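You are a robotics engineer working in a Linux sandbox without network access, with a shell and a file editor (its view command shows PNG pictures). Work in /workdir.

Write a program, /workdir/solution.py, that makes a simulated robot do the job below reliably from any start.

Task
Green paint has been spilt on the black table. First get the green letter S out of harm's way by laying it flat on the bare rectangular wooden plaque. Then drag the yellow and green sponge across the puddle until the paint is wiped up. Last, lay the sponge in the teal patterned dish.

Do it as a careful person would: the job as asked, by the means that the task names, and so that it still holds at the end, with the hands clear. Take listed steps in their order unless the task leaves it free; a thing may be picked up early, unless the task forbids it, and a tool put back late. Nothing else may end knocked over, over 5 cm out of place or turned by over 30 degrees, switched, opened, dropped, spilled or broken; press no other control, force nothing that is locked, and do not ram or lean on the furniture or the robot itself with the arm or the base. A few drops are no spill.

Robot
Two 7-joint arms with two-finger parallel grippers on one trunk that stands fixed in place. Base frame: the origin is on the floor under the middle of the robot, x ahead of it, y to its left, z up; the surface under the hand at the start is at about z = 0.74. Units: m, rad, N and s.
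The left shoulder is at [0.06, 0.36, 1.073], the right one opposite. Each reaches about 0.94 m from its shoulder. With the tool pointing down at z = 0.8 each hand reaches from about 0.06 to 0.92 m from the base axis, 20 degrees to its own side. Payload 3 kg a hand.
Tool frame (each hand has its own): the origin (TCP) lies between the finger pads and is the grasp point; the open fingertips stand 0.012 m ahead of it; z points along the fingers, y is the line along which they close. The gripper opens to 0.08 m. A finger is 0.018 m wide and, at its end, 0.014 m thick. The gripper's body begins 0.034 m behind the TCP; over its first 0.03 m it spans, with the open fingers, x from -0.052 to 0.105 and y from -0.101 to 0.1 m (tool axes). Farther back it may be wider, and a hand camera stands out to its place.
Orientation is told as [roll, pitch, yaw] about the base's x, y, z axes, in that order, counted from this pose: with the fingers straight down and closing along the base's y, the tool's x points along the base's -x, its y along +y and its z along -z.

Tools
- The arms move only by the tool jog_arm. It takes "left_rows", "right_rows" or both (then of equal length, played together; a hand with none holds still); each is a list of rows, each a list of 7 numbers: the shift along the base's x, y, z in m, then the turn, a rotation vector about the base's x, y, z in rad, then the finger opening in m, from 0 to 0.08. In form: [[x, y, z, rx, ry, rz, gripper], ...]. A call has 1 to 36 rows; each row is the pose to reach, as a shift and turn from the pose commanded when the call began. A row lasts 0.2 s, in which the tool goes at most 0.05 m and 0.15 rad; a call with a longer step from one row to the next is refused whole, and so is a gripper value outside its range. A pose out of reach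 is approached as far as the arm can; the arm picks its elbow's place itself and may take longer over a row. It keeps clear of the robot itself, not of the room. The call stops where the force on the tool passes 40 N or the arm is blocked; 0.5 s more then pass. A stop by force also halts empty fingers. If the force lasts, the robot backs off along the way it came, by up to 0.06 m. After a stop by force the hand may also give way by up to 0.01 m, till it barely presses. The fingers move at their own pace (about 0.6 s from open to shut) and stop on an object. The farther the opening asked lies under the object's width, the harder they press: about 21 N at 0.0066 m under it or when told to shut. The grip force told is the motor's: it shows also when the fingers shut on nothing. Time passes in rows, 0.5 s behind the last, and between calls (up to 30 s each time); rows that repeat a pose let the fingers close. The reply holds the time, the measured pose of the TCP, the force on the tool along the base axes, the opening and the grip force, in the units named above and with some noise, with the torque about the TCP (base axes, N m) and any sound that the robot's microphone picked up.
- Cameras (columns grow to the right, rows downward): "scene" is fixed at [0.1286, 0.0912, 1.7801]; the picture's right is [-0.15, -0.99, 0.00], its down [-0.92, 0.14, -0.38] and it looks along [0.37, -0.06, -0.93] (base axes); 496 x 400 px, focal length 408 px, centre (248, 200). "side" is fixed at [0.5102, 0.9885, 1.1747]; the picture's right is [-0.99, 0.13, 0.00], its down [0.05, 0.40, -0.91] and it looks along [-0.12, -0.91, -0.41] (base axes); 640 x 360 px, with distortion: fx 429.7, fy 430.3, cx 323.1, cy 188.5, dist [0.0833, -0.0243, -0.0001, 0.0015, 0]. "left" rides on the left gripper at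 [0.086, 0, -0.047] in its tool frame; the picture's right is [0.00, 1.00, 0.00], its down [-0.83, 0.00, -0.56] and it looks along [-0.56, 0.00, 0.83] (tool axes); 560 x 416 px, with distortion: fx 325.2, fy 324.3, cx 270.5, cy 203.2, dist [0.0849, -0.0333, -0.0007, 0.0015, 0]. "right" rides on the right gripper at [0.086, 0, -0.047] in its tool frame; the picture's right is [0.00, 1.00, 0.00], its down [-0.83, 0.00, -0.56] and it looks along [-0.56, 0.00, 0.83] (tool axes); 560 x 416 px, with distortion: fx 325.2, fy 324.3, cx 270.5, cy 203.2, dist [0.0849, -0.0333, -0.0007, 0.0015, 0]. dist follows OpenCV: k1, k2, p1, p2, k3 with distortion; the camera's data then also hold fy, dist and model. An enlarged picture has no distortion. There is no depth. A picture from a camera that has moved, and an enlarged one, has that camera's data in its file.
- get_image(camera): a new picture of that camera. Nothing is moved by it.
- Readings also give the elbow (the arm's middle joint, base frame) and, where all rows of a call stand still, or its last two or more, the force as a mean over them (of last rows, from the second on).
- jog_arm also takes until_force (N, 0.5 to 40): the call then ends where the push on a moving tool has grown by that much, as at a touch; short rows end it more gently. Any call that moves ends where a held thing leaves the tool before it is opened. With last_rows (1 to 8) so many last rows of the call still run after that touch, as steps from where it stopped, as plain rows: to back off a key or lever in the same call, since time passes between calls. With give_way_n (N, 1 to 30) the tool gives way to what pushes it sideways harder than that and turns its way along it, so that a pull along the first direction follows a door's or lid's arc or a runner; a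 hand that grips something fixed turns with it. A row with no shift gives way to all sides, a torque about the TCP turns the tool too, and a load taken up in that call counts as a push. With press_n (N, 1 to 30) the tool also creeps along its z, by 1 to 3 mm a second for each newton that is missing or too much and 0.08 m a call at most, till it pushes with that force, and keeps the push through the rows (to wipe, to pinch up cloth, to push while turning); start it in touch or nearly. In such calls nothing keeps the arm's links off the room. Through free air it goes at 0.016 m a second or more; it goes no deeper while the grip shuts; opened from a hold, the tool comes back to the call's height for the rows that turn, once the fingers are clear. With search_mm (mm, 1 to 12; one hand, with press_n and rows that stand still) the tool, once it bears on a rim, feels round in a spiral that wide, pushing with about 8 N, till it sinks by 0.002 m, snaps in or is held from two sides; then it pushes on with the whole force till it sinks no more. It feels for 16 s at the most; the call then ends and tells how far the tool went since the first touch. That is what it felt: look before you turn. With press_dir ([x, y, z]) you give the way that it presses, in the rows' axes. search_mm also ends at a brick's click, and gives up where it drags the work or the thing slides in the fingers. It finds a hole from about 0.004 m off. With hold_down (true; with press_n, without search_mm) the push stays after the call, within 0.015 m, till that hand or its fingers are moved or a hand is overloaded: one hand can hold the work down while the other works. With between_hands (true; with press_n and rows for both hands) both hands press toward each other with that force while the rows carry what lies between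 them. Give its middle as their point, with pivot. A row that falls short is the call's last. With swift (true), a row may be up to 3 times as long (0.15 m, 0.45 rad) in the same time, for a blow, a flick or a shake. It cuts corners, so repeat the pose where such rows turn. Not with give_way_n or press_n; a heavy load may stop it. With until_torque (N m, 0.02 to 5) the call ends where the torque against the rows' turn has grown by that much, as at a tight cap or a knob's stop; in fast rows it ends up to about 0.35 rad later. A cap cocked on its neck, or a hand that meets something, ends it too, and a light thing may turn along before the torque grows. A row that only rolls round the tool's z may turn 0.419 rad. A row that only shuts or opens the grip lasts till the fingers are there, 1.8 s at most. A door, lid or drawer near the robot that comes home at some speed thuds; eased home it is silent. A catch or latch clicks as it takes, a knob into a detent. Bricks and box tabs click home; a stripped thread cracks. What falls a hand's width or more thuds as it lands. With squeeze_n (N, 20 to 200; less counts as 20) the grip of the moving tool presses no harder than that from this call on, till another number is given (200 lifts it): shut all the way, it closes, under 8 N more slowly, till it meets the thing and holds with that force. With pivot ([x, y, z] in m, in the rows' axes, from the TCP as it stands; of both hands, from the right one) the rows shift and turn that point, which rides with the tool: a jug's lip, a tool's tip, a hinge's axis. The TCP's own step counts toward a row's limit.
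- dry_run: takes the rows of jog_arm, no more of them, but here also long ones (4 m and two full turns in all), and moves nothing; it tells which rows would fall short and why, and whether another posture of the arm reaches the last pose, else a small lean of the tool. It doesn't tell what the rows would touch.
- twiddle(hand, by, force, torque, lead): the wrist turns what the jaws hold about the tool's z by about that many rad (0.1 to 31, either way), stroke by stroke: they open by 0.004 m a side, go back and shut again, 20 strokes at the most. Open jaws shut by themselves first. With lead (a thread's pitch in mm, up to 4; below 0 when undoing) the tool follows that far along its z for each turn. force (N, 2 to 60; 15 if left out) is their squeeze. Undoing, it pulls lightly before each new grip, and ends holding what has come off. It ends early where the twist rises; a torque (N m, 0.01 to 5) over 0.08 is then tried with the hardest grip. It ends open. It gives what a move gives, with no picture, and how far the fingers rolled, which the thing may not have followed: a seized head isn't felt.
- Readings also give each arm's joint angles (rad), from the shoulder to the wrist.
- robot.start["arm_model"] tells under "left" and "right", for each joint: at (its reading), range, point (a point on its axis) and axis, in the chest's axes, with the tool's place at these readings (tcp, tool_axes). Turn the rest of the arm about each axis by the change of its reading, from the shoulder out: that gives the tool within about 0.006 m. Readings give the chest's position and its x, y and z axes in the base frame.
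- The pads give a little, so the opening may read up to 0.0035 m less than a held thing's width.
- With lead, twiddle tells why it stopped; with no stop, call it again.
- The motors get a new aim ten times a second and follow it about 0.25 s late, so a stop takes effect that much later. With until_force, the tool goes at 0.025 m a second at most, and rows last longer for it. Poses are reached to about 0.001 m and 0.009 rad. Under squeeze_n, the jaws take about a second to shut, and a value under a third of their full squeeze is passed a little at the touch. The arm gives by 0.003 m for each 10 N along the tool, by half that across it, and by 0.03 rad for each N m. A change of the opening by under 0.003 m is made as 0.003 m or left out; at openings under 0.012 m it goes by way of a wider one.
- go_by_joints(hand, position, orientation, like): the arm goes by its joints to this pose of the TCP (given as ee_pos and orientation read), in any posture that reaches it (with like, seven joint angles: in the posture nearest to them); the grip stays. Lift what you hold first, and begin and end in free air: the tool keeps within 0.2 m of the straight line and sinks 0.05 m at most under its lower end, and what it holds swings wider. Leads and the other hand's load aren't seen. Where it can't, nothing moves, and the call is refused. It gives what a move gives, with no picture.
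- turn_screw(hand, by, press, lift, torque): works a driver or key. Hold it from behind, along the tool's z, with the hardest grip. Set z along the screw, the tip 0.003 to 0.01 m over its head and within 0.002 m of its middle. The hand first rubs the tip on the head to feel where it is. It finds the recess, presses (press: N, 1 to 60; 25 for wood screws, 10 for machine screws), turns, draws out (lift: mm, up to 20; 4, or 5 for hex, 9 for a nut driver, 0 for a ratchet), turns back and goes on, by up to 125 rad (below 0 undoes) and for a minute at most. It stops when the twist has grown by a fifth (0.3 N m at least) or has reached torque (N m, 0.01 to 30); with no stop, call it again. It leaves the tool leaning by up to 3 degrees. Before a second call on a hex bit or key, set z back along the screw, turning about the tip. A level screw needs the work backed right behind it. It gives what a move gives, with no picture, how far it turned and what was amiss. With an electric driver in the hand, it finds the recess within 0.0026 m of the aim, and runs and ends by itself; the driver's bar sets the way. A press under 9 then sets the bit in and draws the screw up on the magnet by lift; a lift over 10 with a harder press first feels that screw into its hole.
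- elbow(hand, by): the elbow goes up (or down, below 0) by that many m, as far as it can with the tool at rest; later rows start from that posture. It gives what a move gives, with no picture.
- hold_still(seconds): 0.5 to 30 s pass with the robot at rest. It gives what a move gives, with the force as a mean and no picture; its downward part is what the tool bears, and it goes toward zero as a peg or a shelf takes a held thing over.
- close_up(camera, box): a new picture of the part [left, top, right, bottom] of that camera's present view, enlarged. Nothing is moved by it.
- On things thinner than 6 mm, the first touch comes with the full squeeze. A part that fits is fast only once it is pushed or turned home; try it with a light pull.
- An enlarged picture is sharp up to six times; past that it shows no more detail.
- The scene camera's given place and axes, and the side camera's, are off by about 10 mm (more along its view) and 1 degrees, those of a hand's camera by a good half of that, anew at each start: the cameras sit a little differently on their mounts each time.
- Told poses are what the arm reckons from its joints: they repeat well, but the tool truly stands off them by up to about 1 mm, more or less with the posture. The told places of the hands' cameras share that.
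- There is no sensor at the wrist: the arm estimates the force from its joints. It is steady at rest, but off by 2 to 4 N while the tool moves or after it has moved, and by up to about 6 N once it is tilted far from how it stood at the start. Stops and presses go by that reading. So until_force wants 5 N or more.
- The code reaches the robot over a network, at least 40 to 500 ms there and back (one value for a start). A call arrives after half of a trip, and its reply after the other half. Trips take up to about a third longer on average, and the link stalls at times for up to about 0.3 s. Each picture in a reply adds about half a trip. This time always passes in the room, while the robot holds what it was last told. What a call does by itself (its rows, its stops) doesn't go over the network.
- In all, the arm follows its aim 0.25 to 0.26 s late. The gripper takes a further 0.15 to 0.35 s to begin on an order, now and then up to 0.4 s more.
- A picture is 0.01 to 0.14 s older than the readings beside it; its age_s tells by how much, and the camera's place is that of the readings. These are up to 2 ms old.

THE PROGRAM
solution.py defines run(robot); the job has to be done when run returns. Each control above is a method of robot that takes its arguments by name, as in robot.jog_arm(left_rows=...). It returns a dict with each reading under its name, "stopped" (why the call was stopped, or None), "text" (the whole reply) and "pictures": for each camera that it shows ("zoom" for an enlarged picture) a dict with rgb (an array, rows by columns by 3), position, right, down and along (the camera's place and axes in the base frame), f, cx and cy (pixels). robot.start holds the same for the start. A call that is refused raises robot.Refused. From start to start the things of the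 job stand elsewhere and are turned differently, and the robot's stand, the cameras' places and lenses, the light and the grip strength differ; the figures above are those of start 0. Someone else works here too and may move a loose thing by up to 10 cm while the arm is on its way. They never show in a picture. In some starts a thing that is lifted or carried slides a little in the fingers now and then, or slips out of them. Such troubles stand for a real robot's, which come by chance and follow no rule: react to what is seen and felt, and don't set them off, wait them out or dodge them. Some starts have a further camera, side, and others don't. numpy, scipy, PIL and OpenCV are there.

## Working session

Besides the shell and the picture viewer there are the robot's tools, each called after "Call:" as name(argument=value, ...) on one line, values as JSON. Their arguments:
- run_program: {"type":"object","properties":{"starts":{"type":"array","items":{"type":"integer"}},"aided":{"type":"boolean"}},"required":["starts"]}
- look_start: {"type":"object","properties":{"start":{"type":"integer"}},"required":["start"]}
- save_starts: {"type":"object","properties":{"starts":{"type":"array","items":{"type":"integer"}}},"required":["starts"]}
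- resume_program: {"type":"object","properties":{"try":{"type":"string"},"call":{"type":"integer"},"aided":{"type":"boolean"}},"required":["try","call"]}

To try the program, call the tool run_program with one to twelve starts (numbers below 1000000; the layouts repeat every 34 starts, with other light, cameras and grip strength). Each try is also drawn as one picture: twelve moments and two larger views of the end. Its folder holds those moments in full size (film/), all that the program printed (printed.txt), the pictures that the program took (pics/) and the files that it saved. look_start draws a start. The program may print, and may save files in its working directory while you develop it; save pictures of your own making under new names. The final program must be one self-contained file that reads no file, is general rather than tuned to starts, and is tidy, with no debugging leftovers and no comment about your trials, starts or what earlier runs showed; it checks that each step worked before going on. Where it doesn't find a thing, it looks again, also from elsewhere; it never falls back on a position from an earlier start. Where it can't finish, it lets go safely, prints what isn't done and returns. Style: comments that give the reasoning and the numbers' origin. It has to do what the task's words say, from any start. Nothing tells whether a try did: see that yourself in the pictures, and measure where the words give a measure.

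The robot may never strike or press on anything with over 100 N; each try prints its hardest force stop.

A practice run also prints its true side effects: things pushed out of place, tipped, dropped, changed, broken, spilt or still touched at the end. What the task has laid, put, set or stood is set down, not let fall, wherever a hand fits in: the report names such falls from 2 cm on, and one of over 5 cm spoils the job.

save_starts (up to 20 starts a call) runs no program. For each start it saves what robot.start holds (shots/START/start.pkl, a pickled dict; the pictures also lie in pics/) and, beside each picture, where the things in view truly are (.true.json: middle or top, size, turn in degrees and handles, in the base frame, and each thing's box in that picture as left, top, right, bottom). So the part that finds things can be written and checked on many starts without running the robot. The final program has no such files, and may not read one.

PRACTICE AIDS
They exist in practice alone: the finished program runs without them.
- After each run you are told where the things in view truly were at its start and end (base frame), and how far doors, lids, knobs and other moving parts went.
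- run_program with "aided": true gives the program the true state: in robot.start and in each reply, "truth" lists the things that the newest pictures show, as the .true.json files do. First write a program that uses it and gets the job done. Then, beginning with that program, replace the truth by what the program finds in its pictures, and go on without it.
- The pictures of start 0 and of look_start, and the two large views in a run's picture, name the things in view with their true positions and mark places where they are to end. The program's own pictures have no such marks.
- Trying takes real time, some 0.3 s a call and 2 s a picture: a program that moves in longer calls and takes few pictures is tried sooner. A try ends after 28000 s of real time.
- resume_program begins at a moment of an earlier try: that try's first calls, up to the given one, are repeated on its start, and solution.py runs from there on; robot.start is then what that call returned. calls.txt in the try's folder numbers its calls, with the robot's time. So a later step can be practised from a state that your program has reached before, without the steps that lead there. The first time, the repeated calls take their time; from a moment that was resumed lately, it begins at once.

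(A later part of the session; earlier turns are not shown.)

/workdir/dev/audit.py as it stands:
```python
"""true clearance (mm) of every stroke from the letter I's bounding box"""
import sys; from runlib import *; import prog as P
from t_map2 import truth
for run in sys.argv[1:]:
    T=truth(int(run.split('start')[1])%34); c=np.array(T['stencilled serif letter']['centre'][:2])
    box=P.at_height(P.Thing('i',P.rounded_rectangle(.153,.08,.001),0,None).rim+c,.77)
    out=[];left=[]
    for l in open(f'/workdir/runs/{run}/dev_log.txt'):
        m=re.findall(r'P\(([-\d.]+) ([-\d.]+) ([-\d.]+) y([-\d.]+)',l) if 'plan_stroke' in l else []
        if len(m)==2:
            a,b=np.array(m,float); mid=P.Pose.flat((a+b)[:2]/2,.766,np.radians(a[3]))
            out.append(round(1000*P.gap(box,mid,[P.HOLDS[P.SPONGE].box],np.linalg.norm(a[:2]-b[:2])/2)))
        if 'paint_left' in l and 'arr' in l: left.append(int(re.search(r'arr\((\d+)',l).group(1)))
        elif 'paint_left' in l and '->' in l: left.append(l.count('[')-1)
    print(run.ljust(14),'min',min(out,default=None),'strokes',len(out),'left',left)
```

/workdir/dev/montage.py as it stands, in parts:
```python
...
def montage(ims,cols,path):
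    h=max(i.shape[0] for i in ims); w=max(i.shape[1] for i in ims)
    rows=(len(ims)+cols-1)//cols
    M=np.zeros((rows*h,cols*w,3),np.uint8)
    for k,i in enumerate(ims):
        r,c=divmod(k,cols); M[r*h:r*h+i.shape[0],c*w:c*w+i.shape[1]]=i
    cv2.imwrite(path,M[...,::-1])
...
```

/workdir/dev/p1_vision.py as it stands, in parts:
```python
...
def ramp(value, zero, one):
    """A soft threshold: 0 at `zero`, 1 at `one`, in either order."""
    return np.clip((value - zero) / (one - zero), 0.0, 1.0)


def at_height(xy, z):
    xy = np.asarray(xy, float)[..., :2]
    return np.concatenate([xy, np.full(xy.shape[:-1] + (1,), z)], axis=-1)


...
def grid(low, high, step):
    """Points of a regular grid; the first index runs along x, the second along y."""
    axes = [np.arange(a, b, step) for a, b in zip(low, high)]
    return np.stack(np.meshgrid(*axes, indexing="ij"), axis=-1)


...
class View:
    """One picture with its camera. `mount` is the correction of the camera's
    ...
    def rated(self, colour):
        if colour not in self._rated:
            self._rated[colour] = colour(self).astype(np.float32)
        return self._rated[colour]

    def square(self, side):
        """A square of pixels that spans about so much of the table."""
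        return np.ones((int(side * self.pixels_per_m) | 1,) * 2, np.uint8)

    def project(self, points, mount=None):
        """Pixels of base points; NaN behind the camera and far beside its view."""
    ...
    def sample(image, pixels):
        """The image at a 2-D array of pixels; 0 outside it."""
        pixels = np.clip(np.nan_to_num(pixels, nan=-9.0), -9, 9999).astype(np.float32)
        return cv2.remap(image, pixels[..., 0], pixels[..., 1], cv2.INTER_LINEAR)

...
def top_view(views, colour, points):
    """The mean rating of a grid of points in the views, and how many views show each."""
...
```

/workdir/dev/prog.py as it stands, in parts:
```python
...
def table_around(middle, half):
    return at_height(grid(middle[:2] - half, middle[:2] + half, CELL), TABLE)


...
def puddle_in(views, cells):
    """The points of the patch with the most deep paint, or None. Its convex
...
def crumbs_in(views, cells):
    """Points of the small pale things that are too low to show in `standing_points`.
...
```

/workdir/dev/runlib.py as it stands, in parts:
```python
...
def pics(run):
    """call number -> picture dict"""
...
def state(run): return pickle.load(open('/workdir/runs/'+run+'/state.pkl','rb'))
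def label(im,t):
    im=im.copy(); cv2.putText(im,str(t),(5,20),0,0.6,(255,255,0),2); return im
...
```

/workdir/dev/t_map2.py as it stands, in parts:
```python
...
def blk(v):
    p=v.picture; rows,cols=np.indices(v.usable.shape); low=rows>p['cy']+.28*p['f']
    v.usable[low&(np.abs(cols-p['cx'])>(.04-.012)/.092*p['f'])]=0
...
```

Call:
run_program(starts=[108,102,103,105,106,109,110,111,113,115,116,117])

```text
start 108: the program ran to its end; ended at 374 s after 148 calls; force stops 0; side effects: none; picture: runs/020_start108/film.png
truly, at the start (base frame, m): daisy letter middle [0.738, -0.026, 0.758], turned -90.0 degrees; bare plaque middle [0.519, 0.319, 0.749], turned 29.0 degrees; sponge middle [0.489, -0.134, 0.756]; patterned dish top [0.548, -0.353, 0.745], turned 78.0 degrees; filler crumb middle [0.569, 0.152, 0.741], turned -90.0 degrees; stencilled serif letter middle [0.613, 0.106, 0.755], turned -90.0 degrees; patterned dish middle [0.548, -0.353, 0.75], turned 78.0 degrees; mosaic letter middle [0.718, 0.272, 0.755], turned -90.0 degrees; filler crumb middle [0.712, -0.132, 0.741], turned -39.0 degrees; flowered mug middle [0.811, -0.195, 0.791], turned -154.0 degrees; tub lid middle [0.804, 0.11, 0.789], turned -144.0 degrees; filler tub middle [0.804, 0.11, 0.765], turned -144.0 degrees; stencilled tee letter middle [0.715, 0.399, 0.755], turned -90.0 degrees
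truly, at the end (base frame, m): daisy letter middle [0.518, 0.318, 0.776], turned -60.0 degrees; bare plaque middle [0.519, 0.319, 0.749], turned 30.0 degrees; sponge middle [0.548, -0.353, 0.761]; patterned dish top [0.548, -0.353, 0.745], turned 78.0 degrees; patterned dish middle [0.548, -0.353, 0.75], turned 78.0 degrees
truly, parts that move: phone cover turns from 0 (shut) to 175 (open) degrees: -0 at the start, -0 to -0 on the way, -0 at the end
Done.

start 102: the program ran to its end; ended at 370 s after 153 calls; force stops 0; side effects: none; picture: runs/020_start102/film.png
truly, at the start (base frame, m): daisy letter middle [0.688, 0.074, 0.758], turned -90.0 degrees; bare plaque middle [0.458, 0.456, 0.749], turned 49.0 degrees; sponge middle [0.438, -0.03, 0.756]; patterned dish top [0.472, -0.286, 0.745], turned -56.0 degrees; mosaic letter middle [0.668, 0.372, 0.755], turned -90.0 degrees; filler crumb middle [0.519, 0.252, 0.741], turned -90.0 degrees; stencilled serif letter middle [0.563, 0.206, 0.755], turned -90.0 degrees; flowered mug middle [0.761, -0.095, 0.791], turned -154.0 degrees; filler crumb middle [0.662, -0.032, 0.741], turned -39.0 degrees; stencilled tee letter middle [0.665, 0.499, 0.755], turned -90.0 degrees; patterned dish middle [0.472, -0.286, 0.75], turned -56.0 degrees; tub lid middle [0.754, 0.21, 0.789], turned -144.0 degrees; filler tub middle [0.754, 0.21, 0.765], turned -144.0 degrees; jar lid middle [0.917, 0.384, 0.819], turned -155.0 degrees
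truly, at the end (base frame, m): daisy letter middle [0.457, 0.456, 0.776], turned -41.0 degrees; bare plaque middle [0.458, 0.456, 0.749], turned 49.0 degrees; sponge middle [0.473, -0.287, 0.761]; patterned dish top [0.472, -0.286, 0.745], turned -56.0 degrees; filler crumb middle [0.586, 0.589, 0.741], turned 14.0 degrees; stencilled tee letter middle [0.665, 0.499, 0.755], turned -90.0 degrees; mosaic letter middle [0.668, 0.372, 0.755], turned -90.0 degrees; patterned dish middle [0.472, -0.286, 0.75], turned -56.0 degrees
truly, parts that move: phone cover turns from 0 (shut) to 175 (open) degrees: -0 at the start, -0 to -0 on the way, -0 at the end
Done.

start 103: the program ran to its end; ended at 387 s after 156 calls; force stops 0; side effects: none; picture: runs/020_start103/film.png
truly, at the start (base frame, m): daisy letter middle [0.688, 0.024, 0.758], turned -90.0 degrees; bare plaque middle [0.494, 0.396, 0.749], turned 71.0 degrees; sponge middle [0.489, -0.09, 0.756]; patterned dish top [0.514, -0.388, 0.745], turned 85.0 degrees; stencilled serif letter middle [0.563, 0.156, 0.755], turned -90.0 degrees; filler crumb middle [0.519, 0.202, 0.741], turned -90.0 degrees; tub lid middle [0.754, 0.16, 0.789], turned -144.0 degrees; mosaic letter middle [0.668, 0.322, 0.755], turned -90.0 degrees; flowered mug middle [0.761, -0.145, 0.791], turned -154.0 degrees; filler tub middle [0.754, 0.16, 0.765], turned -144.0 degrees; filler crumb middle [0.662, -0.082, 0.741], turned -39.0 degrees; patterned dish middle [0.514, -0.388, 0.75], turned 85.0 degrees; stencilled tee letter middle [0.665, 0.449, 0.755], turned -90.0 degrees; jar lid middle [0.878, 0.082, 0.805], turned -97.0 degrees; mint paint jar middle [0.878, 0.082, 0.775], turned -97.0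 degrees; jar lid middle [0.917, 0.334, 0.819], turned -155.0 degrees
truly, at the end (base frame, m): daisy letter middle [0.493, 0.397, 0.776], turned -16.0 degrees; bare plaque middle [0.494, 0.396, 0.749], turned 71.0 degrees; sponge middle [0.51, -0.429, 0.761]; patterned dish top [0.514, -0.388, 0.745], turned 85.0 degrees; filler crumb middle [0.586, 0.539, 0.741], turned 14.0 degrees; patterned dish middle [0.514, -0.388, 0.75], turned 85.0 degrees; stencilled tee letter middle [0.665, 0.449, 0.755], turned -90.0 degrees
truly, parts that move: phone cover turns from 0 (shut) to 175 (open) degrees: -0 at the start, -0 to -0 on the way, -0 at the end
Done.

start 105: the program ran to its end; ended at 330 s after 138 calls; force stops 0; side effects: none; picture: runs/020_start105/film.png
truly, at the start (base frame, m): daisy letter middle [0.638, 0.024, 0.758], turned -90.0 degrees; bare plaque middle [0.405, 0.422, 0.749], turned 179.0 degrees; sponge middle [0.372, -0.119, 0.756]; patterned dish top [0.4, -0.325, 0.745], turned 102.0 degrees; flowered mug middle [0.711, -0.145, 0.791], turned -154.0 degrees; stencilled serif letter middle [0.513, 0.156, 0.755], turned -90.0 degrees; filler crumb middle [0.612, -0.082, 0.741], turned -39.0 degrees; mosaic letter middle [0.618, 0.322, 0.755], turned -90.0 degrees; filler crumb middle [0.469, 0.202, 0.741], turned -90.0 degrees; tub lid middle [0.704, 0.16, 0.789], turned -144.0 degrees; patterned dish middle [0.4, -0.325, 0.75], turned 102.0 degrees; filler tub middle [0.704, 0.16, 0.765], turned -144.0 degrees; stencilled tee letter middle [0.615, 0.449, 0.755], turned -90.0 degrees; painted crate middle [0.88, -0.389, 0.829], turned -150.0 degrees; jar lid middle [0.828, 0.082, 0.805], turned -97.0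 degrees; jar lid middle [0.867, 0.334, 0.819], turned -155.0 degrees
truly, at the end (base frame, m): daisy letter middle [0.404, 0.423, 0.776], turned -91.0 degrees; bare plaque middle [0.405, 0.422, 0.749], turned 179.0 degrees; sponge middle [0.4, -0.324, 0.761]; patterned dish top [0.4, -0.325, 0.745], turned 102.0 degrees; filler crumb middle [0.536, 0.539, 0.741], turned 14.0 degrees; stencilled tee letter middle [0.615, 0.449, 0.755], turned -90.0 degrees; patterned dish middle [0.4, -0.325, 0.75], turned 102.0 degrees; mosaic letter middle [0.618, 0.322, 0.755], turned -90.0 degrees
truly, parts that move: phone cover turns from 0 (shut) to 175 (open) degrees: -0 at the start, -0 to -0 on the way, -0 at the end
Done.

start 106: the program ran to its end; ended at 377 s after 150 calls; force stops 0; side effects: none; picture: runs/020_start106/film.png
truly, at the start (base frame, m): daisy letter middle [0.688, 0.024, 0.758], turned -90.0 degrees; bare plaque middle [0.467, 0.421, 0.749], turned -109.0 degrees; sponge middle [0.511, -0.165, 0.756]; patterned dish top [0.471, -0.422, 0.745], turned 107.0 degrees; stencilled serif letter middle [0.563, 0.156, 0.755], turned -90.0 degrees; filler crumb middle [0.519, 0.202, 0.741], turned -90.0 degrees; tub lid middle [0.754, 0.16, 0.789], turned -144.0 degrees; mosaic letter middle [0.668, 0.322, 0.755], turned -90.0 degrees; patterned dish middle [0.471, -0.422, 0.75], turned 107.0 degrees; filler tub middle [0.754, 0.16, 0.765], turned -144.0 degrees; filler crumb middle [0.662, -0.082, 0.741], turned -39.0 degrees; flowered mug middle [0.761, -0.145, 0.791], turned -154.0 degrees; stencilled tee letter middle [0.665, 0.449, 0.755], turned -90.0 degrees; jar lid middle [0.878, 0.082, 0.805], turned -97.0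 degrees; mint paint jar middle [0.878, 0.082, 0.775], turned -97.0 degrees; jar lid middle [0.917, 0.334, 0.819], turned -155.0 degrees
truly, at the end (base frame, m): daisy letter middle [0.465, 0.422, 0.776], turned -17.0 degrees; bare plaque middle [0.467, 0.421, 0.749], turned -109.0 degrees; sponge middle [0.47, -0.422, 0.761]; patterned dish top [0.471, -0.422, 0.745], turned 107.0 degrees; filler crumb middle [0.586, 0.539, 0.741], turned 14.0 degrees; patterned dish middle [0.471, -0.422, 0.75], turned 107.0 degrees; stencilled tee letter middle [0.665, 0.449, 0.755], turned -90.0 degrees
truly, parts that move: phone cover turns from 0 (shut) to 175 (open) degrees: -0 at the start, -0 to -0 on the way, -0 at the end
Done.

start 109: the program ran to its end; ended at 380 s after 158 calls; force stops 0; side effects: none; picture: runs/020_start109/film.png
truly, at the start (base frame, m): daisy letter middle [0.688, 0.024, 0.758], turned -90.0 degrees; bare plaque middle [0.447, 0.42, 0.749], turned -92.0 degrees; sponge middle [0.426, -0.094, 0.756]; patterned dish top [0.502, -0.337, 0.745], turned 98.0 degrees; flowered mug middle [0.761, -0.145, 0.791], turned -154.0 degrees; filler crumb middle [0.519, 0.202, 0.741], turned -90.0 degrees; stencilled serif letter middle [0.563, 0.157, 0.755], turned -90.0 degrees; filler crumb middle [0.662, -0.082, 0.741], turned -39.0 degrees; mosaic letter middle [0.668, 0.323, 0.755], turned -90.0 degrees; patterned dish middle [0.502, -0.337, 0.75], turned 98.0 degrees; tub lid middle [0.754, 0.161, 0.789], turned -144.0 degrees; stencilled tee letter middle [0.665, 0.449, 0.755], turned -90.0 degrees; filler tub middle [0.754, 0.161, 0.765], turned -144.0 degrees; jar lid middle [0.878, 0.083, 0.805], turned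 -97.0 degrees; painted crate middle [0.93, -0.389, 0.829], turned -150.0 degrees; jar lid middle [0.917, 0.334, 0.819], turned -155.0 degrees
truly, at the end (base frame, m): daisy letter middle [0.446, 0.419, 0.776], turned -2.0 degrees; bare plaque middle [0.447, 0.42, 0.749], turned -92.0 degrees; sponge middle [0.504, -0.336, 0.761]; patterned dish top [0.502, -0.337, 0.745], turned 98.0 degrees; filler crumb middle [0.586, 0.539, 0.741], turned 14.0 degrees; stencilled tee letter middle [0.665, 0.449, 0.755], turned -90.0 degrees; patterned dish middle [0.502, -0.337, 0.75], turned 98.0 degrees
truly, parts that move: phone cover turns from 0 (shut) to 175 (open) degrees: -0 at the start, -0 to -0 on the way, -0 at the end
Done.

start 110: the program ran to its end; ended at 500 s after 210 calls; force stops 0; side effects: none; picture: runs/020_start110/film.png
truly, at the start (base frame, m): daisy letter middle [0.638, 0.024, 0.758], turned -90.0 degrees; bare plaque middle [0.44, 0.37, 0.749], turned -90.0 degrees; sponge middle [0.429, -0.142, 0.756]; patterned dish top [0.459, -0.39, 0.745], turned -67.0 degrees; tub lid middle [0.704, 0.16, 0.789], turned -144.0 degrees; filler tub middle [0.704, 0.16, 0.765], turned -144.0 degrees; stencilled serif letter middle [0.513, 0.156, 0.755], turned -90.0 degrees; mosaic letter middle [0.618, 0.322, 0.755], turned -90.0 degrees; patterned dish middle [0.459, -0.39, 0.75], turned -67.0 degrees; flowered mug middle [0.711, -0.145, 0.791], turned -154.0 degrees; jar lid middle [0.828, 0.082, 0.805], turned -97.0 degrees; jar lid middle [0.867, 0.334, 0.819], turned -155.0 degrees; mint paint jar middle [0.828, 0.082, 0.775], turned -97.0 degrees; painted crate middle [0.88, -0.389, 0.829], turned -150.0 degrees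; stencilled tee letter middle [0.615, 0.449, 0.755], turned -90.0 degrees; bottle cap middle [0.945, 0.048, 0.934], turned -119.0 degrees
truly, at the end (base frame, m): daisy letter middle [0.439, 0.369, 0.776], turned 0.0 degrees; bare plaque middle [0.44, 0.37, 0.749], turned -90.0 degrees; sponge middle [0.455, -0.378, 0.761]; patterned dish top [0.459, -0.39, 0.745], turned -67.0 degrees; patterned dish middle [0.459, -0.39, 0.75], turned -67.0 degrees; stencilled tee letter middle [0.615, 0.449, 0.755], turned -90.0 degrees; mosaic letter middle [0.618, 0.322, 0.755], turned -90.0 degrees
truly, parts that move: phone cover turns from 0 (shut) to 175 (open) degrees: -0 at the start, -0 to -0 on the way, -0 at the end
the letter S has moved
Done.

start 111: the program ran to its end; ended at 459 s after 164 calls; force stops 0; side effects: none; picture: runs/020_start111/film.png
truly, at the start (base frame, m): daisy letter middle [0.563, 0.017, 0.758], turned -93.0 degrees; bare plaque middle [0.381, 0.34, 0.749], turned 85.0 degrees; sponge middle [0.349, -0.122, 0.756]; patterned dish top [0.398, -0.374, 0.745], turned 83.0 degrees; tub lid middle [0.654, 0.161, 0.789], turned -144.0 degrees; stencilled serif letter middle [0.463, 0.157, 0.755], turned -90.0 degrees; mosaic letter middle [0.568, 0.323, 0.755], turned -90.0 degrees; filler tub middle [0.654, 0.161, 0.765], turned -144.0 degrees; patterned dish middle [0.398, -0.374, 0.75], turned 83.0 degrees; flowered mug middle [0.661, -0.145, 0.791], turned -154.0 degrees; stencilled tee letter middle [0.565, 0.449, 0.755], turned -90.0 degrees; filler crumb middle [0.562, -0.082, 0.741], turned -39.0 degrees; jar lid middle [0.778, 0.083, 0.805], turned -97.0 degrees; jar lid middle [0.817, 0.334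, 0.819], turned -155.0 degrees; painted crate middle [0.83, -0.389, 0.829], turned -150.0 degrees; mint paint jar middle [0.778, 0.083, 0.775], turned -97.0 degrees
truly, at the end (base frame, m): daisy letter middle [0.382, 0.34, 0.776], turned -5.0 degrees; bare plaque middle [0.381, 0.34, 0.749], turned 85.0 degrees; sponge middle [0.398, -0.372, 0.761]; patterned dish top [0.398, -0.374, 0.745], turned 83.0 degrees; stencilled tee letter middle [0.565, 0.449, 0.755], turned -90.0 degrees; patterned dish middle [0.398, -0.374, 0.75], turned 83.0 degrees; mosaic letter middle [0.568, 0.323, 0.755], turned -90.0 degrees; banding wheel head middle [0.69, 0.86, 0.792], turned to -0.0 degrees (shut 0.0, open 360.0)
truly, parts that move: banding wheel head turns from 0 (shut) to 360 (open) degrees: -0 at the start, -0 to -0 on the way, -0 at the end; phone cover turns from 0 (shut) to 175 (open) degrees: -0 at the start, -0 to -0 on the way, -0 at the end
Done.

start 113: the program ran to its end; ended at 331 s after 143 calls; force stops 0; side effects: none; picture: runs/020_start113/film.png
truly, at the start (base frame, m): daisy letter middle [0.677, 0.054, 0.758], turned -77.0 degrees; bare plaque middle [0.451, 0.391, 0.749], turned -179.0 degrees; sponge middle [0.517, -0.118, 0.756]; patterned dish top [0.474, -0.271, 0.745], turned 7.0 degrees; stencilled serif letter middle [0.563, 0.206, 0.755], turned -90.0 degrees; filler crumb middle [0.519, 0.252, 0.741], turned -90.0 degrees; flowered mug middle [0.761, -0.095, 0.791], turned -154.0 degrees; patterned dish middle [0.474, -0.271, 0.75], turned 7.0 degrees; mosaic letter middle [0.668, 0.372, 0.755], turned -90.0 degrees; tub lid middle [0.754, 0.21, 0.789], turned -144.0 degrees; filler tub middle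 [0.754, 0.21, 0.765], turned -144.0 degrees; filler crumb middle [0.662, -0.032, 0.741], turned -39.0 degrees; painted crate middle [0.93, -0.339, 0.829], turned -150.0 degrees; stencilled tee letter middle [0.665, 0.499, 0.755], turned -90.0 degrees; jar lid middle [0.878, 0.132, 0.805], turned -97.0 degrees; mint paint jar middle [0.878, 0.132, 0.775], turned -97.0 degrees
truly, at the end (base frame, m): daisy letter middle [0.452, 0.392, 0.776], turned -85.0 degrees; bare plaque middle [0.451, 0.391, 0.749], turned -179.0 degrees; sponge middle [0.475, -0.27, 0.761]; patterned dish top [0.474, -0.271, 0.745], turned 7.0 degrees; stencilled tee letter middle [0.665, 0.499, 0.755], turned -90.0 degrees; mosaic letter middle [0.668, 0.372, 0.755], turned -90.0 degrees; patterned dish middle [0.474, -0.271, 0.75], turned 7.0 degrees
truly, parts that move: phone cover turns from 0 (shut) to 175 (open) degrees: -0 at the start, -0 to -0 on the way, -0 at the end
Done.

start 115: the program ran to its end; ended at 387 s after 149 calls; force stops 0; side effects: none; picture: runs/020_start115/film.png
truly, at the start (base frame, m): daisy letter middle [0.644, 0.042, 0.758], turned -89.0 degrees; bare plaque middle [0.447, 0.433, 0.749], turned 76.0 degrees; sponge middle [0.472, -0.058, 0.756]; patterned dish top [0.467, -0.334, 0.745], turned -83.0 degrees; mosaic letter middle [0.618, 0.372, 0.755], turned -90.0 degrees; tub lid middle [0.704, 0.21, 0.789], turned -144.0 degrees; stencilled serif letter middle [0.513, 0.206, 0.755], turned -90.0 degrees; filler tub middle [0.704, 0.21, 0.765], turned -144.0 degrees; stencilled tee letter middle [0.615, 0.499, 0.755], turned -90.0 degrees; flowered mug middle [0.711, -0.095, 0.791], turned -154.0 degrees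; patterned dish middle [0.467, -0.334, 0.75], turned -83.0 degrees; jar lid middle [0.867, 0.384, 0.819], turned -155.0 degrees; jar lid middle [0.828, 0.132, 0.805], turned -97.0 degrees; filler crumb middle [0.612, -0.032, 0.741], turned -39.0 degrees; sage paint jar middle [0.867, 0.384, 0.782], turned -155.0 degrees; mint paint jar middle [0.828, 0.132, 0.775], turned -97.0 degrees
truly, at the end (base frame, m): daisy letter middle [0.445, 0.433, 0.776], turned -11.0 degrees; bare plaque middle [0.447, 0.433, 0.749], turned 77.0 degrees; sponge middle [0.462, -0.292, 0.761]; patterned dish top [0.467, -0.334, 0.745], turned -83.0 degrees; filler crumb middle [0.536, 0.589, 0.741], turned 14.0 degrees; stencilled tee letter middle [0.615, 0.499, 0.755], turned -90.0 degrees; patterned dish middle [0.467, -0.334, 0.75], turned -83.0 degrees; mosaic letter middle [0.618, 0.372, 0.755], turned -90.0 degrees
truly, parts that move: phone cover turns from 0 (shut) to 175 (open) degrees: -0 at the start, -0 to -0 on the way, -0 at the end
Done.

start 116: the program ran to its end; ended at 419 s after 158 calls; force stops 0; side effects: none; picture: runs/020_start116/film.png
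truly, at the start (base frame, m): daisy letter middle [0.688, 0.024, 0.758], turned -90.0 degrees; bare plaque middle [0.453, 0.345, 0.749], turned 94.0 degrees; sponge middle [0.457, -0.193, 0.756]; patterned dish top [0.48, -0.371, 0.745], turned -86.0 degrees; patterned dish middle [0.48, -0.371, 0.75], turned -86.0 degrees; stencilled serif letter middle [0.563, 0.157, 0.755], turned -90.0 degrees; filler crumb middle [0.662, -0.082, 0.741], turned -39.0 degrees; filler crumb middle [0.519, 0.202, 0.741], turned -90.0 degrees; flowered mug middle [0.761, -0.145, 0.791], turned -154.0 degrees; mosaic letter middle [0.668, 0.323, 0.755], turned -90.0 degrees; tub lid middle [0.754, 0.161, 0.789], turned -144.0 degrees; filler tub middle [0.754, 0.161, 0.765], turned -144.0 degrees; stencilled tee letter middle [0.665, 0.449, 0.755], turned -90.0 degrees
truly, at the end (base frame, m): daisy letter middle [0.452, 0.344, 0.776], turned 7.0 degrees; bare plaque middle [0.453, 0.345, 0.749], turned 94.0 degrees; sponge middle [0.479, -0.371, 0.761]; patterned dish top [0.48, -0.371, 0.745], turned -86.0 degrees; patterned dish middle [0.48, -0.371, 0.75], turned -86.0 degrees; stencilled tee letter middle [0.665, 0.449, 0.755], turned -90.0 degrees
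truly, parts that move: phone cover turns from 0 (shut) to 175 (open) degrees: -0 at the start, -0 to -0 on the way, -0 at the end
Done.

start 117: the program ran to its end; ended at 415 s after 172 calls; force stops 0; side effects: none; picture: runs/020_start117/film.png
truly, at the start (base frame, m): daisy letter middle [0.638, 0.024, 0.758], turned -90.0 degrees; bare plaque middle [0.457, 0.407, 0.749], turned 93.0 degrees; sponge middle [0.513, -0.169, 0.756]; patterned dish top [0.388, -0.376, 0.745], turned -83.0 degrees; tub lid middle [0.704, 0.16, 0.789], turned -144.0 degrees; mosaic letter middle [0.618, 0.322, 0.755], turned -90.0 degrees; filler tub middle [0.704, 0.16, 0.765], turned -144.0 degrees; stencilled serif letter middle [0.513, 0.156, 0.755], turned -90.0 degrees; stencilled tee letter middle [0.615, 0.449, 0.755], turned -90.0 degrees; jar lid middle [0.867, 0.334, 0.819], turned -155.0 degrees; flowered mug middle [0.711, -0.145, 0.791], turned -154.0 degrees; patterned dish middle [0.388, -0.376, 0.75], turned -83.0 degrees; jar lid middle [0.828, 0.082, 0.805], turned -97.0 degrees; sage paint jar middle [0.867, 0.334, 0.782], turned -155.0 degrees; filler crumb middle [0.612, -0.082, 0.741], turned -39.0 degrees; mint paint jar middle [0.828, 0.082, 0.775], turned -97.0 degrees
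truly, at the end (base frame, m): daisy letter middle [0.455, 0.407, 0.776], turned 5.0 degrees; bare plaque middle [0.457, 0.407, 0.749], turned 93.0 degrees; sponge middle [0.388, -0.375, 0.761]; patterned dish top [0.388, -0.376, 0.745], turned -83.0 degrees; filler crumb middle [0.536, 0.539, 0.741], turned 14.0 degrees; stencilled tee letter middle [0.615, 0.449, 0.755], turned -90.0 degrees; patterned dish middle [0.388, -0.376, 0.75], turned -83.0 degrees; mosaic letter middle [0.618, 0.322, 0.755], turned -90.0 degrees
truly, parts that move: phone cover turns from 0 (shut) to 175 (open) degrees: -0 at the start, -0 to -0 on the way, -0 at the end
the letter S slipped out of the fingers
Done.
```

```bash
cd /workdir/dev; python audit.py $(ls ../runs | grep -E "^(019|020)"); cat t_wipe.py; cat > t_end.py <<'EOF'
"""top view of the puddle's place: before, and in the last check"""
import sys; from runlib import *; import prog as P
ims=[]
for run in sys.argv[1:]:
    L=open(f'/workdir/runs/{run}/dev_log.txt').read().split('\n'); pp=pics(run); st=state(run)
    i=[k for k,l in enumerate(L) if 'paint_left . ->' in l][-1]
    ns=[int(l.split()[0]) for l in L[:i] if 'picture left' in l][-3:]
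    cells=P.at_height(P.grid(st['puddle'][:2]-.16,st['puddle'][:2]+.16,.0008),.74)
    vs=[P.View(pp[n],st['left']) for n in ns]
    im=np.median([v.sample(v.picture['rgb'],v.project(cells)) for v in vs],axis=0)
    im=np.clip(im*min(2.5,70/np.median(im)),0,255).astype(np.uint8)
    ims.append(label(im,run))
montage(ims,4,'a.png')
EOF
python t_end.py $(ls ../runs | grep -E "^020")
```

```text
019_start104   min -4 strokes 5 left [331, 0]
019_start107   min 0 strokes 4 left [326, 0]
019_start108   min -5 strokes 5 left [324, 4]
019_start112   min -25 strokes 5 left [224, 0]
019_start114   min 13 strokes 4 left [324, 0]
019_start118   min 12 strokes 5 left [336, 7, 0]
019_start122   min -13 strokes 7 left [281, 17, 0]
019_start125   min 4 strokes 3 left [270, 1]
019_start128   min 18 strokes 5 left [261, 0]
019_start129   min 13 strokes 4 left [307, 0]
019_start130   min -6 strokes 4 left [319, 0]
019_start132   min -1 strokes 7 left [303, 0]
020_start102   min -3 strokes 6 left [265, 3]
020_start103   min 13 strokes 5 left [322, 22, 0]
020_start105   min 4 strokes 3 left [205, 0]
020_start106   min 16 strokes 5 left [263, 0]
020_start108   min 13 strokes 5 left [276, 0]
020_start109   min 12 strokes 5 left [317, 22, 0]
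020_start110   min 14 strokes 5 left [367, 8, 0]
020_start111   min 1 strokes 6 left [321, 10, 0]
020_start113   min 3 strokes 4 left [220, 0]
020_start115   min 13 strokes 5 left [278, 0]
020_start116   min 12 strokes 5 left [319, 17, 0]
020_start117   min 16 strokes 4 left [302, 0]
from runlib import *
from prog import *
ims=[]
for run in sys.argv[1:]:
    st=state(run); P=pics(run); last=[]; sets=[]; strokes=[[]]
    for l in open('/workdir/runs/%s/dev_log.txt'%run):
        m=re.match(r'(\d+) picture left',l)
        if m: last.append(int(m.group(1)))
        if 'find_puddle' in l: sets=[last[-6:-3]]
        m=re.search(r'plan_stroke.*\[P\((\S+) (\S+) .*P\((\S+) (\S+) ',l)
        if m: strokes[-1].append(np.array(list(map(float,m.groups()))).reshape(2,2))
        if 'paint_left' in l: sets.append(last[-3:]); strokes.append([])
    row=[]
    for k,ns in list(enumerate(sets))[:2]+list(enumerate(sets))[-1:]:
        views=[View(P[n],st['left']) for n in ns]
        pts=at_height(grid(st['puddle'][:2]-.18,st['puddle'][:2]+.18,.001),TABLE)
        L=np.array([v.sample(v.picture['rgb'],v.project(pts)) for v in views]).astype(np.float32)
        im=np.clip(np.median(L,axis=0)*2,0,255).astype(np.uint8)
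        if k<2:
          for a,b in strokes[k]:
            f=lambda p:tuple(int(x) for x in ((p-st['puddle'][:2]+.18)*1000)[::-1])
            cv2.arrowedLine(im,f(a),f(b),(255,0,0),1,tipLength=.05)
        g=np.median([v.sample(v.green,v.project(pts)) for v in views],axis=0)
        row.append(label(im,run[4:]+' r%d'%k))
    row.append(np.repeat(np.clip(128+g*1500,0,255).astype(np.uint8)[...,None],3,2)); ims+=row
montage(ims,4,'/workdir/dev/a.png')
```

View /workdir/dev/a.png

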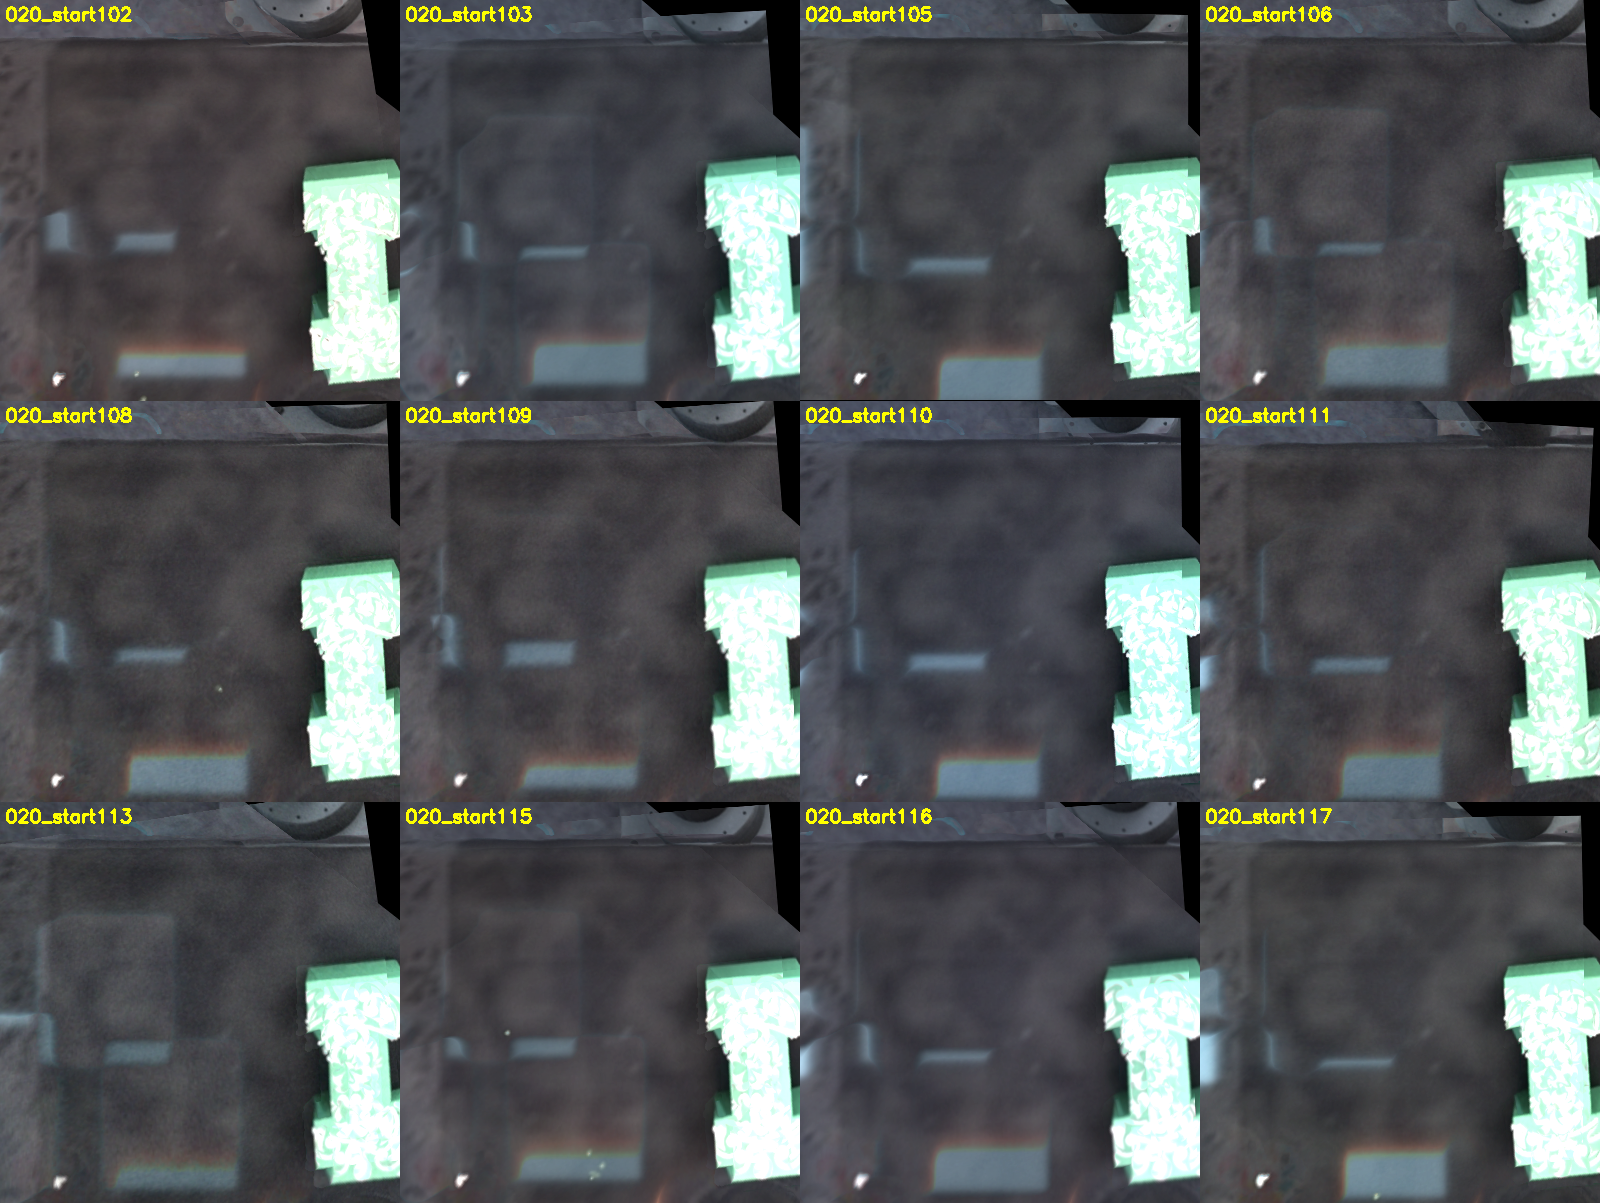

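```bash
cd /workdir/dev; cat > t_glare.py <<'EOF'
import sys; from runlib import *; import prog as P
ims=[]
for run in sys.argv[1:]:
    L=open(f'/workdir/runs/{run}/dev_log.txt').read().split('\n'); pp=pics(run); st=state(run)
    i=[k for k,l in enumerate(L) if 'paint_left . ->' in l][0]
    ns=[int(l.split()[0]) for l in L[:i] if 'picture left' in l][-3:]
    cells=P.at_height(P.grid(st['puddle'][:2]-[.1,.16],st['puddle'][:2]+[.18,.12],.0008),.74)
    vs=[P.View(pp[n],st['left']) for n in ns]
    for v in vs:
        im=v.sample(v.picture['rgb'],v.project(cells)); ims.append(label(np.clip(im*1.5,0,255).astype(np.uint8),run))
    r=np.stack([v.sample(v.rated(P.paint),v.project(cells)) for v in vs],-1)
    ims.append((r*255).astype(np.uint8))
montage(ims,4,'a.png')
EOF
python t_glare.py 020_start115 020_start117 020_start102 020_start110
```

```text
(no output)
```

View /workdir/dev/a.png

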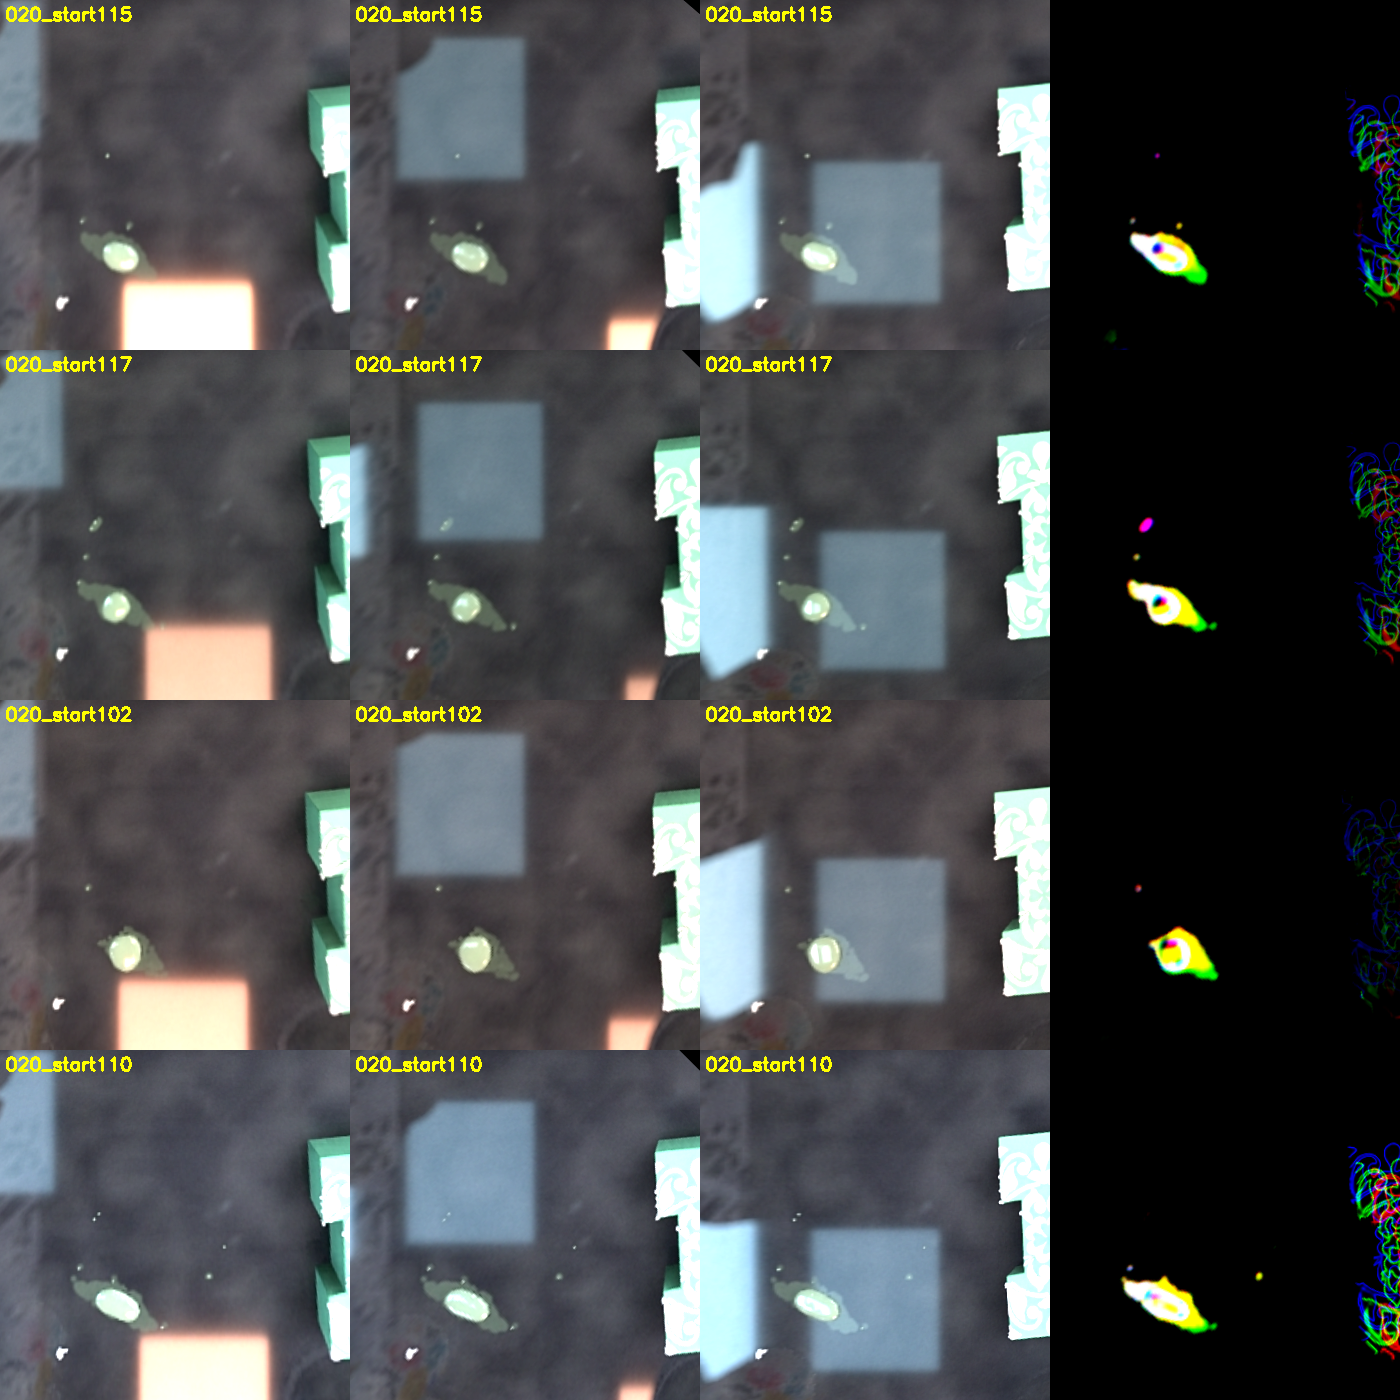

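```bash
cd /workdir/dev; cat > t_crumb.py <<'EOF'
import sys; from runlib import *; from prog import *
from t_map2 import blk
def speck(v):
    pale = ramp(v.bright / v.dark, 2.0, 3.0) * ramp(v.green, 0.09, 0.05)
    return cv2.morphologyEx(pale, cv2.MORPH_TOPHAT, v.square(0.015))
for run in sys.argv[1:]:
    L=open(f'/workdir/runs/{run}/dev_log.txt').read().split('\n'); pp=pics(run); st=state(run)
    i=[k for k,l in enumerate(L) if 'find_puddle . -> None' in l][0]
    ns=[int(l.split()[0]) for l in L[:i] if 'picture left' in l][-6:-3]
    vs=[View(pp[n],st['left']) for n in ns]
    for v in vs: blk(v)
    mid=st['puddle']; cells=table_around(mid,.25)
    wet=cKDTree(puddle_in(vs,table_around(mid,.16))[:,:2])
    out=run
    old=crumbs_in(vs,cells)
    votes=sum(top_view([v],speck,cells+[0,0,.002])[0]>.7 for v in vs)
    for pts in (old,cells[votes>=2]):
        pts=pts[wet.query(pts[:,:2])[0]>.004]
        pts=pts[cKDTree(st['obstacles'][:,:2]).query(pts[:,:2])[0]>.015]
        d=pts[:,:2]-mid[:2]; hit=np.linalg.norm(d-[.142,-.112],axis=1)<.012
        oth=d[~hit&(np.linalg.norm(d,axis=1)<.2)]
        out+=' | crumb %2d other %2d %s'%(hit.sum(),len(oth),np.unique(np.round(oth/.03)*.03,axis=0).round(2).tolist()[:3])
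    print(out)
EOF
python t_crumb.py $(ls ../runs | grep -E "^(019|020)")
```

```text
019_start104 | crumb  7 other  0 [] | crumb  8 other  0 []
019_start107 | crumb  6 other  0 [] | crumb  9 other  0 []
019_start108 | crumb  8 other  0 [] | crumb  9 other  2 [[0.06, 0.12]]
019_start112 | crumb  4 other  0 [] | crumb  9 other  1 [[0.06, 0.12]]
019_start114 | crumb  5 other  0 [] | crumb  8 other  0 []
019_start118 | crumb  7 other  0 [] | crumb 10 other  0 []
019_start122 | crumb  7 other  0 [] | crumb  8 other  1 [[0.09, 0.09]]
019_start125 | crumb  7 other  0 [] | crumb  7 other  1 [[0.06, 0.12]]
019_start128 | crumb  9 other  0 [] | crumb 11 other  1 [[0.06, 0.09]]
019_start129 | crumb 10 other  0 [] | crumb 10 other  0 []
019_start130 | crumb  7 other  0 [] | crumb  8 other  0 []
019_start132 | crumb  6 other  0 [] | crumb  8 other 25 [[0.06, 0.12], [0.06, 0.15], [0.09, 0.12]]
020_start102 | crumb  3 other  0 [] | crumb  5 other  0 []
020_start103 | crumb  5 other  0 [] | crumb  7 other  0 []
020_start105 | crumb  7 other  0 [] | crumb  8 other  0 []
020_start106 | crumb  8 other  0 [] | crumb  8 other  0 []
020_start108 | crumb  6 other  0 [] | crumb 11 other  0 []
020_start109 | crumb  6 other  0 [] | crumb  9 other  0 []
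020_start110 | crumb  5 other  0 [] | crumb 10 other  0 []
020_start111 | crumb  8 other  0 [] | crumb  9 other  0 []
020_start113 | crumb  7 other  0 [] | crumb  7 other  0 []
020_start115 | crumb  6 other  0 [] | crumb  8 other  0 []
020_start116 | crumb  9 other  0 [] | crumb 10 other  0 []
020_start117 | crumb  6 other  0 [] | crumb 10 other  0 []
```

```bash
cd /workdir/dev; sed -i 's/\[0\]>\.7 for/[0]>.5 for/' t_crumb.py; python t_crumb.py $(ls ../runs | grep -E "^(019|020)") | cut -d'|' -f1,3
```

```text
019_start104 | crumb 11 other  0 []
019_start107 | crumb 11 other  0 []
019_start108 | crumb 12 other  2 [[0.06, 0.12]]
019_start112 | crumb 10 other  1 [[0.06, 0.12]]
019_start114 | crumb 10 other  0 []
019_start118 | crumb 11 other  0 []
019_start122 | crumb  9 other  2 [[0.09, 0.09]]
019_start125 | crumb  9 other  2 [[0.06, 0.12]]
019_start128 | crumb 13 other  2 [[0.06, 0.09]]
019_start129 | crumb 12 other  0 []
019_start130 | crumb 11 other  0 []
019_start132 | crumb 12 other 37 [[0.06, 0.12], [0.06, 0.15], [0.09, 0.12]]
020_start102 | crumb 10 other  0 []
020_start103 | crumb 12 other  0 []
020_start105 | crumb 11 other  0 []
020_start106 | crumb 10 other  0 []
020_start108 | crumb 12 other  0 []
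020_start109 | crumb 12 other  0 []
020_start110 | crumb 14 other  1 [[0.12, 0.12]]
020_start111 | crumb 13 other  0 []
020_start113 | crumb 10 other  0 []
020_start115 | crumb 13 other  0 []
020_start116 | crumb 14 other  0 []
020_start117 | crumb 11 other  0 []
```

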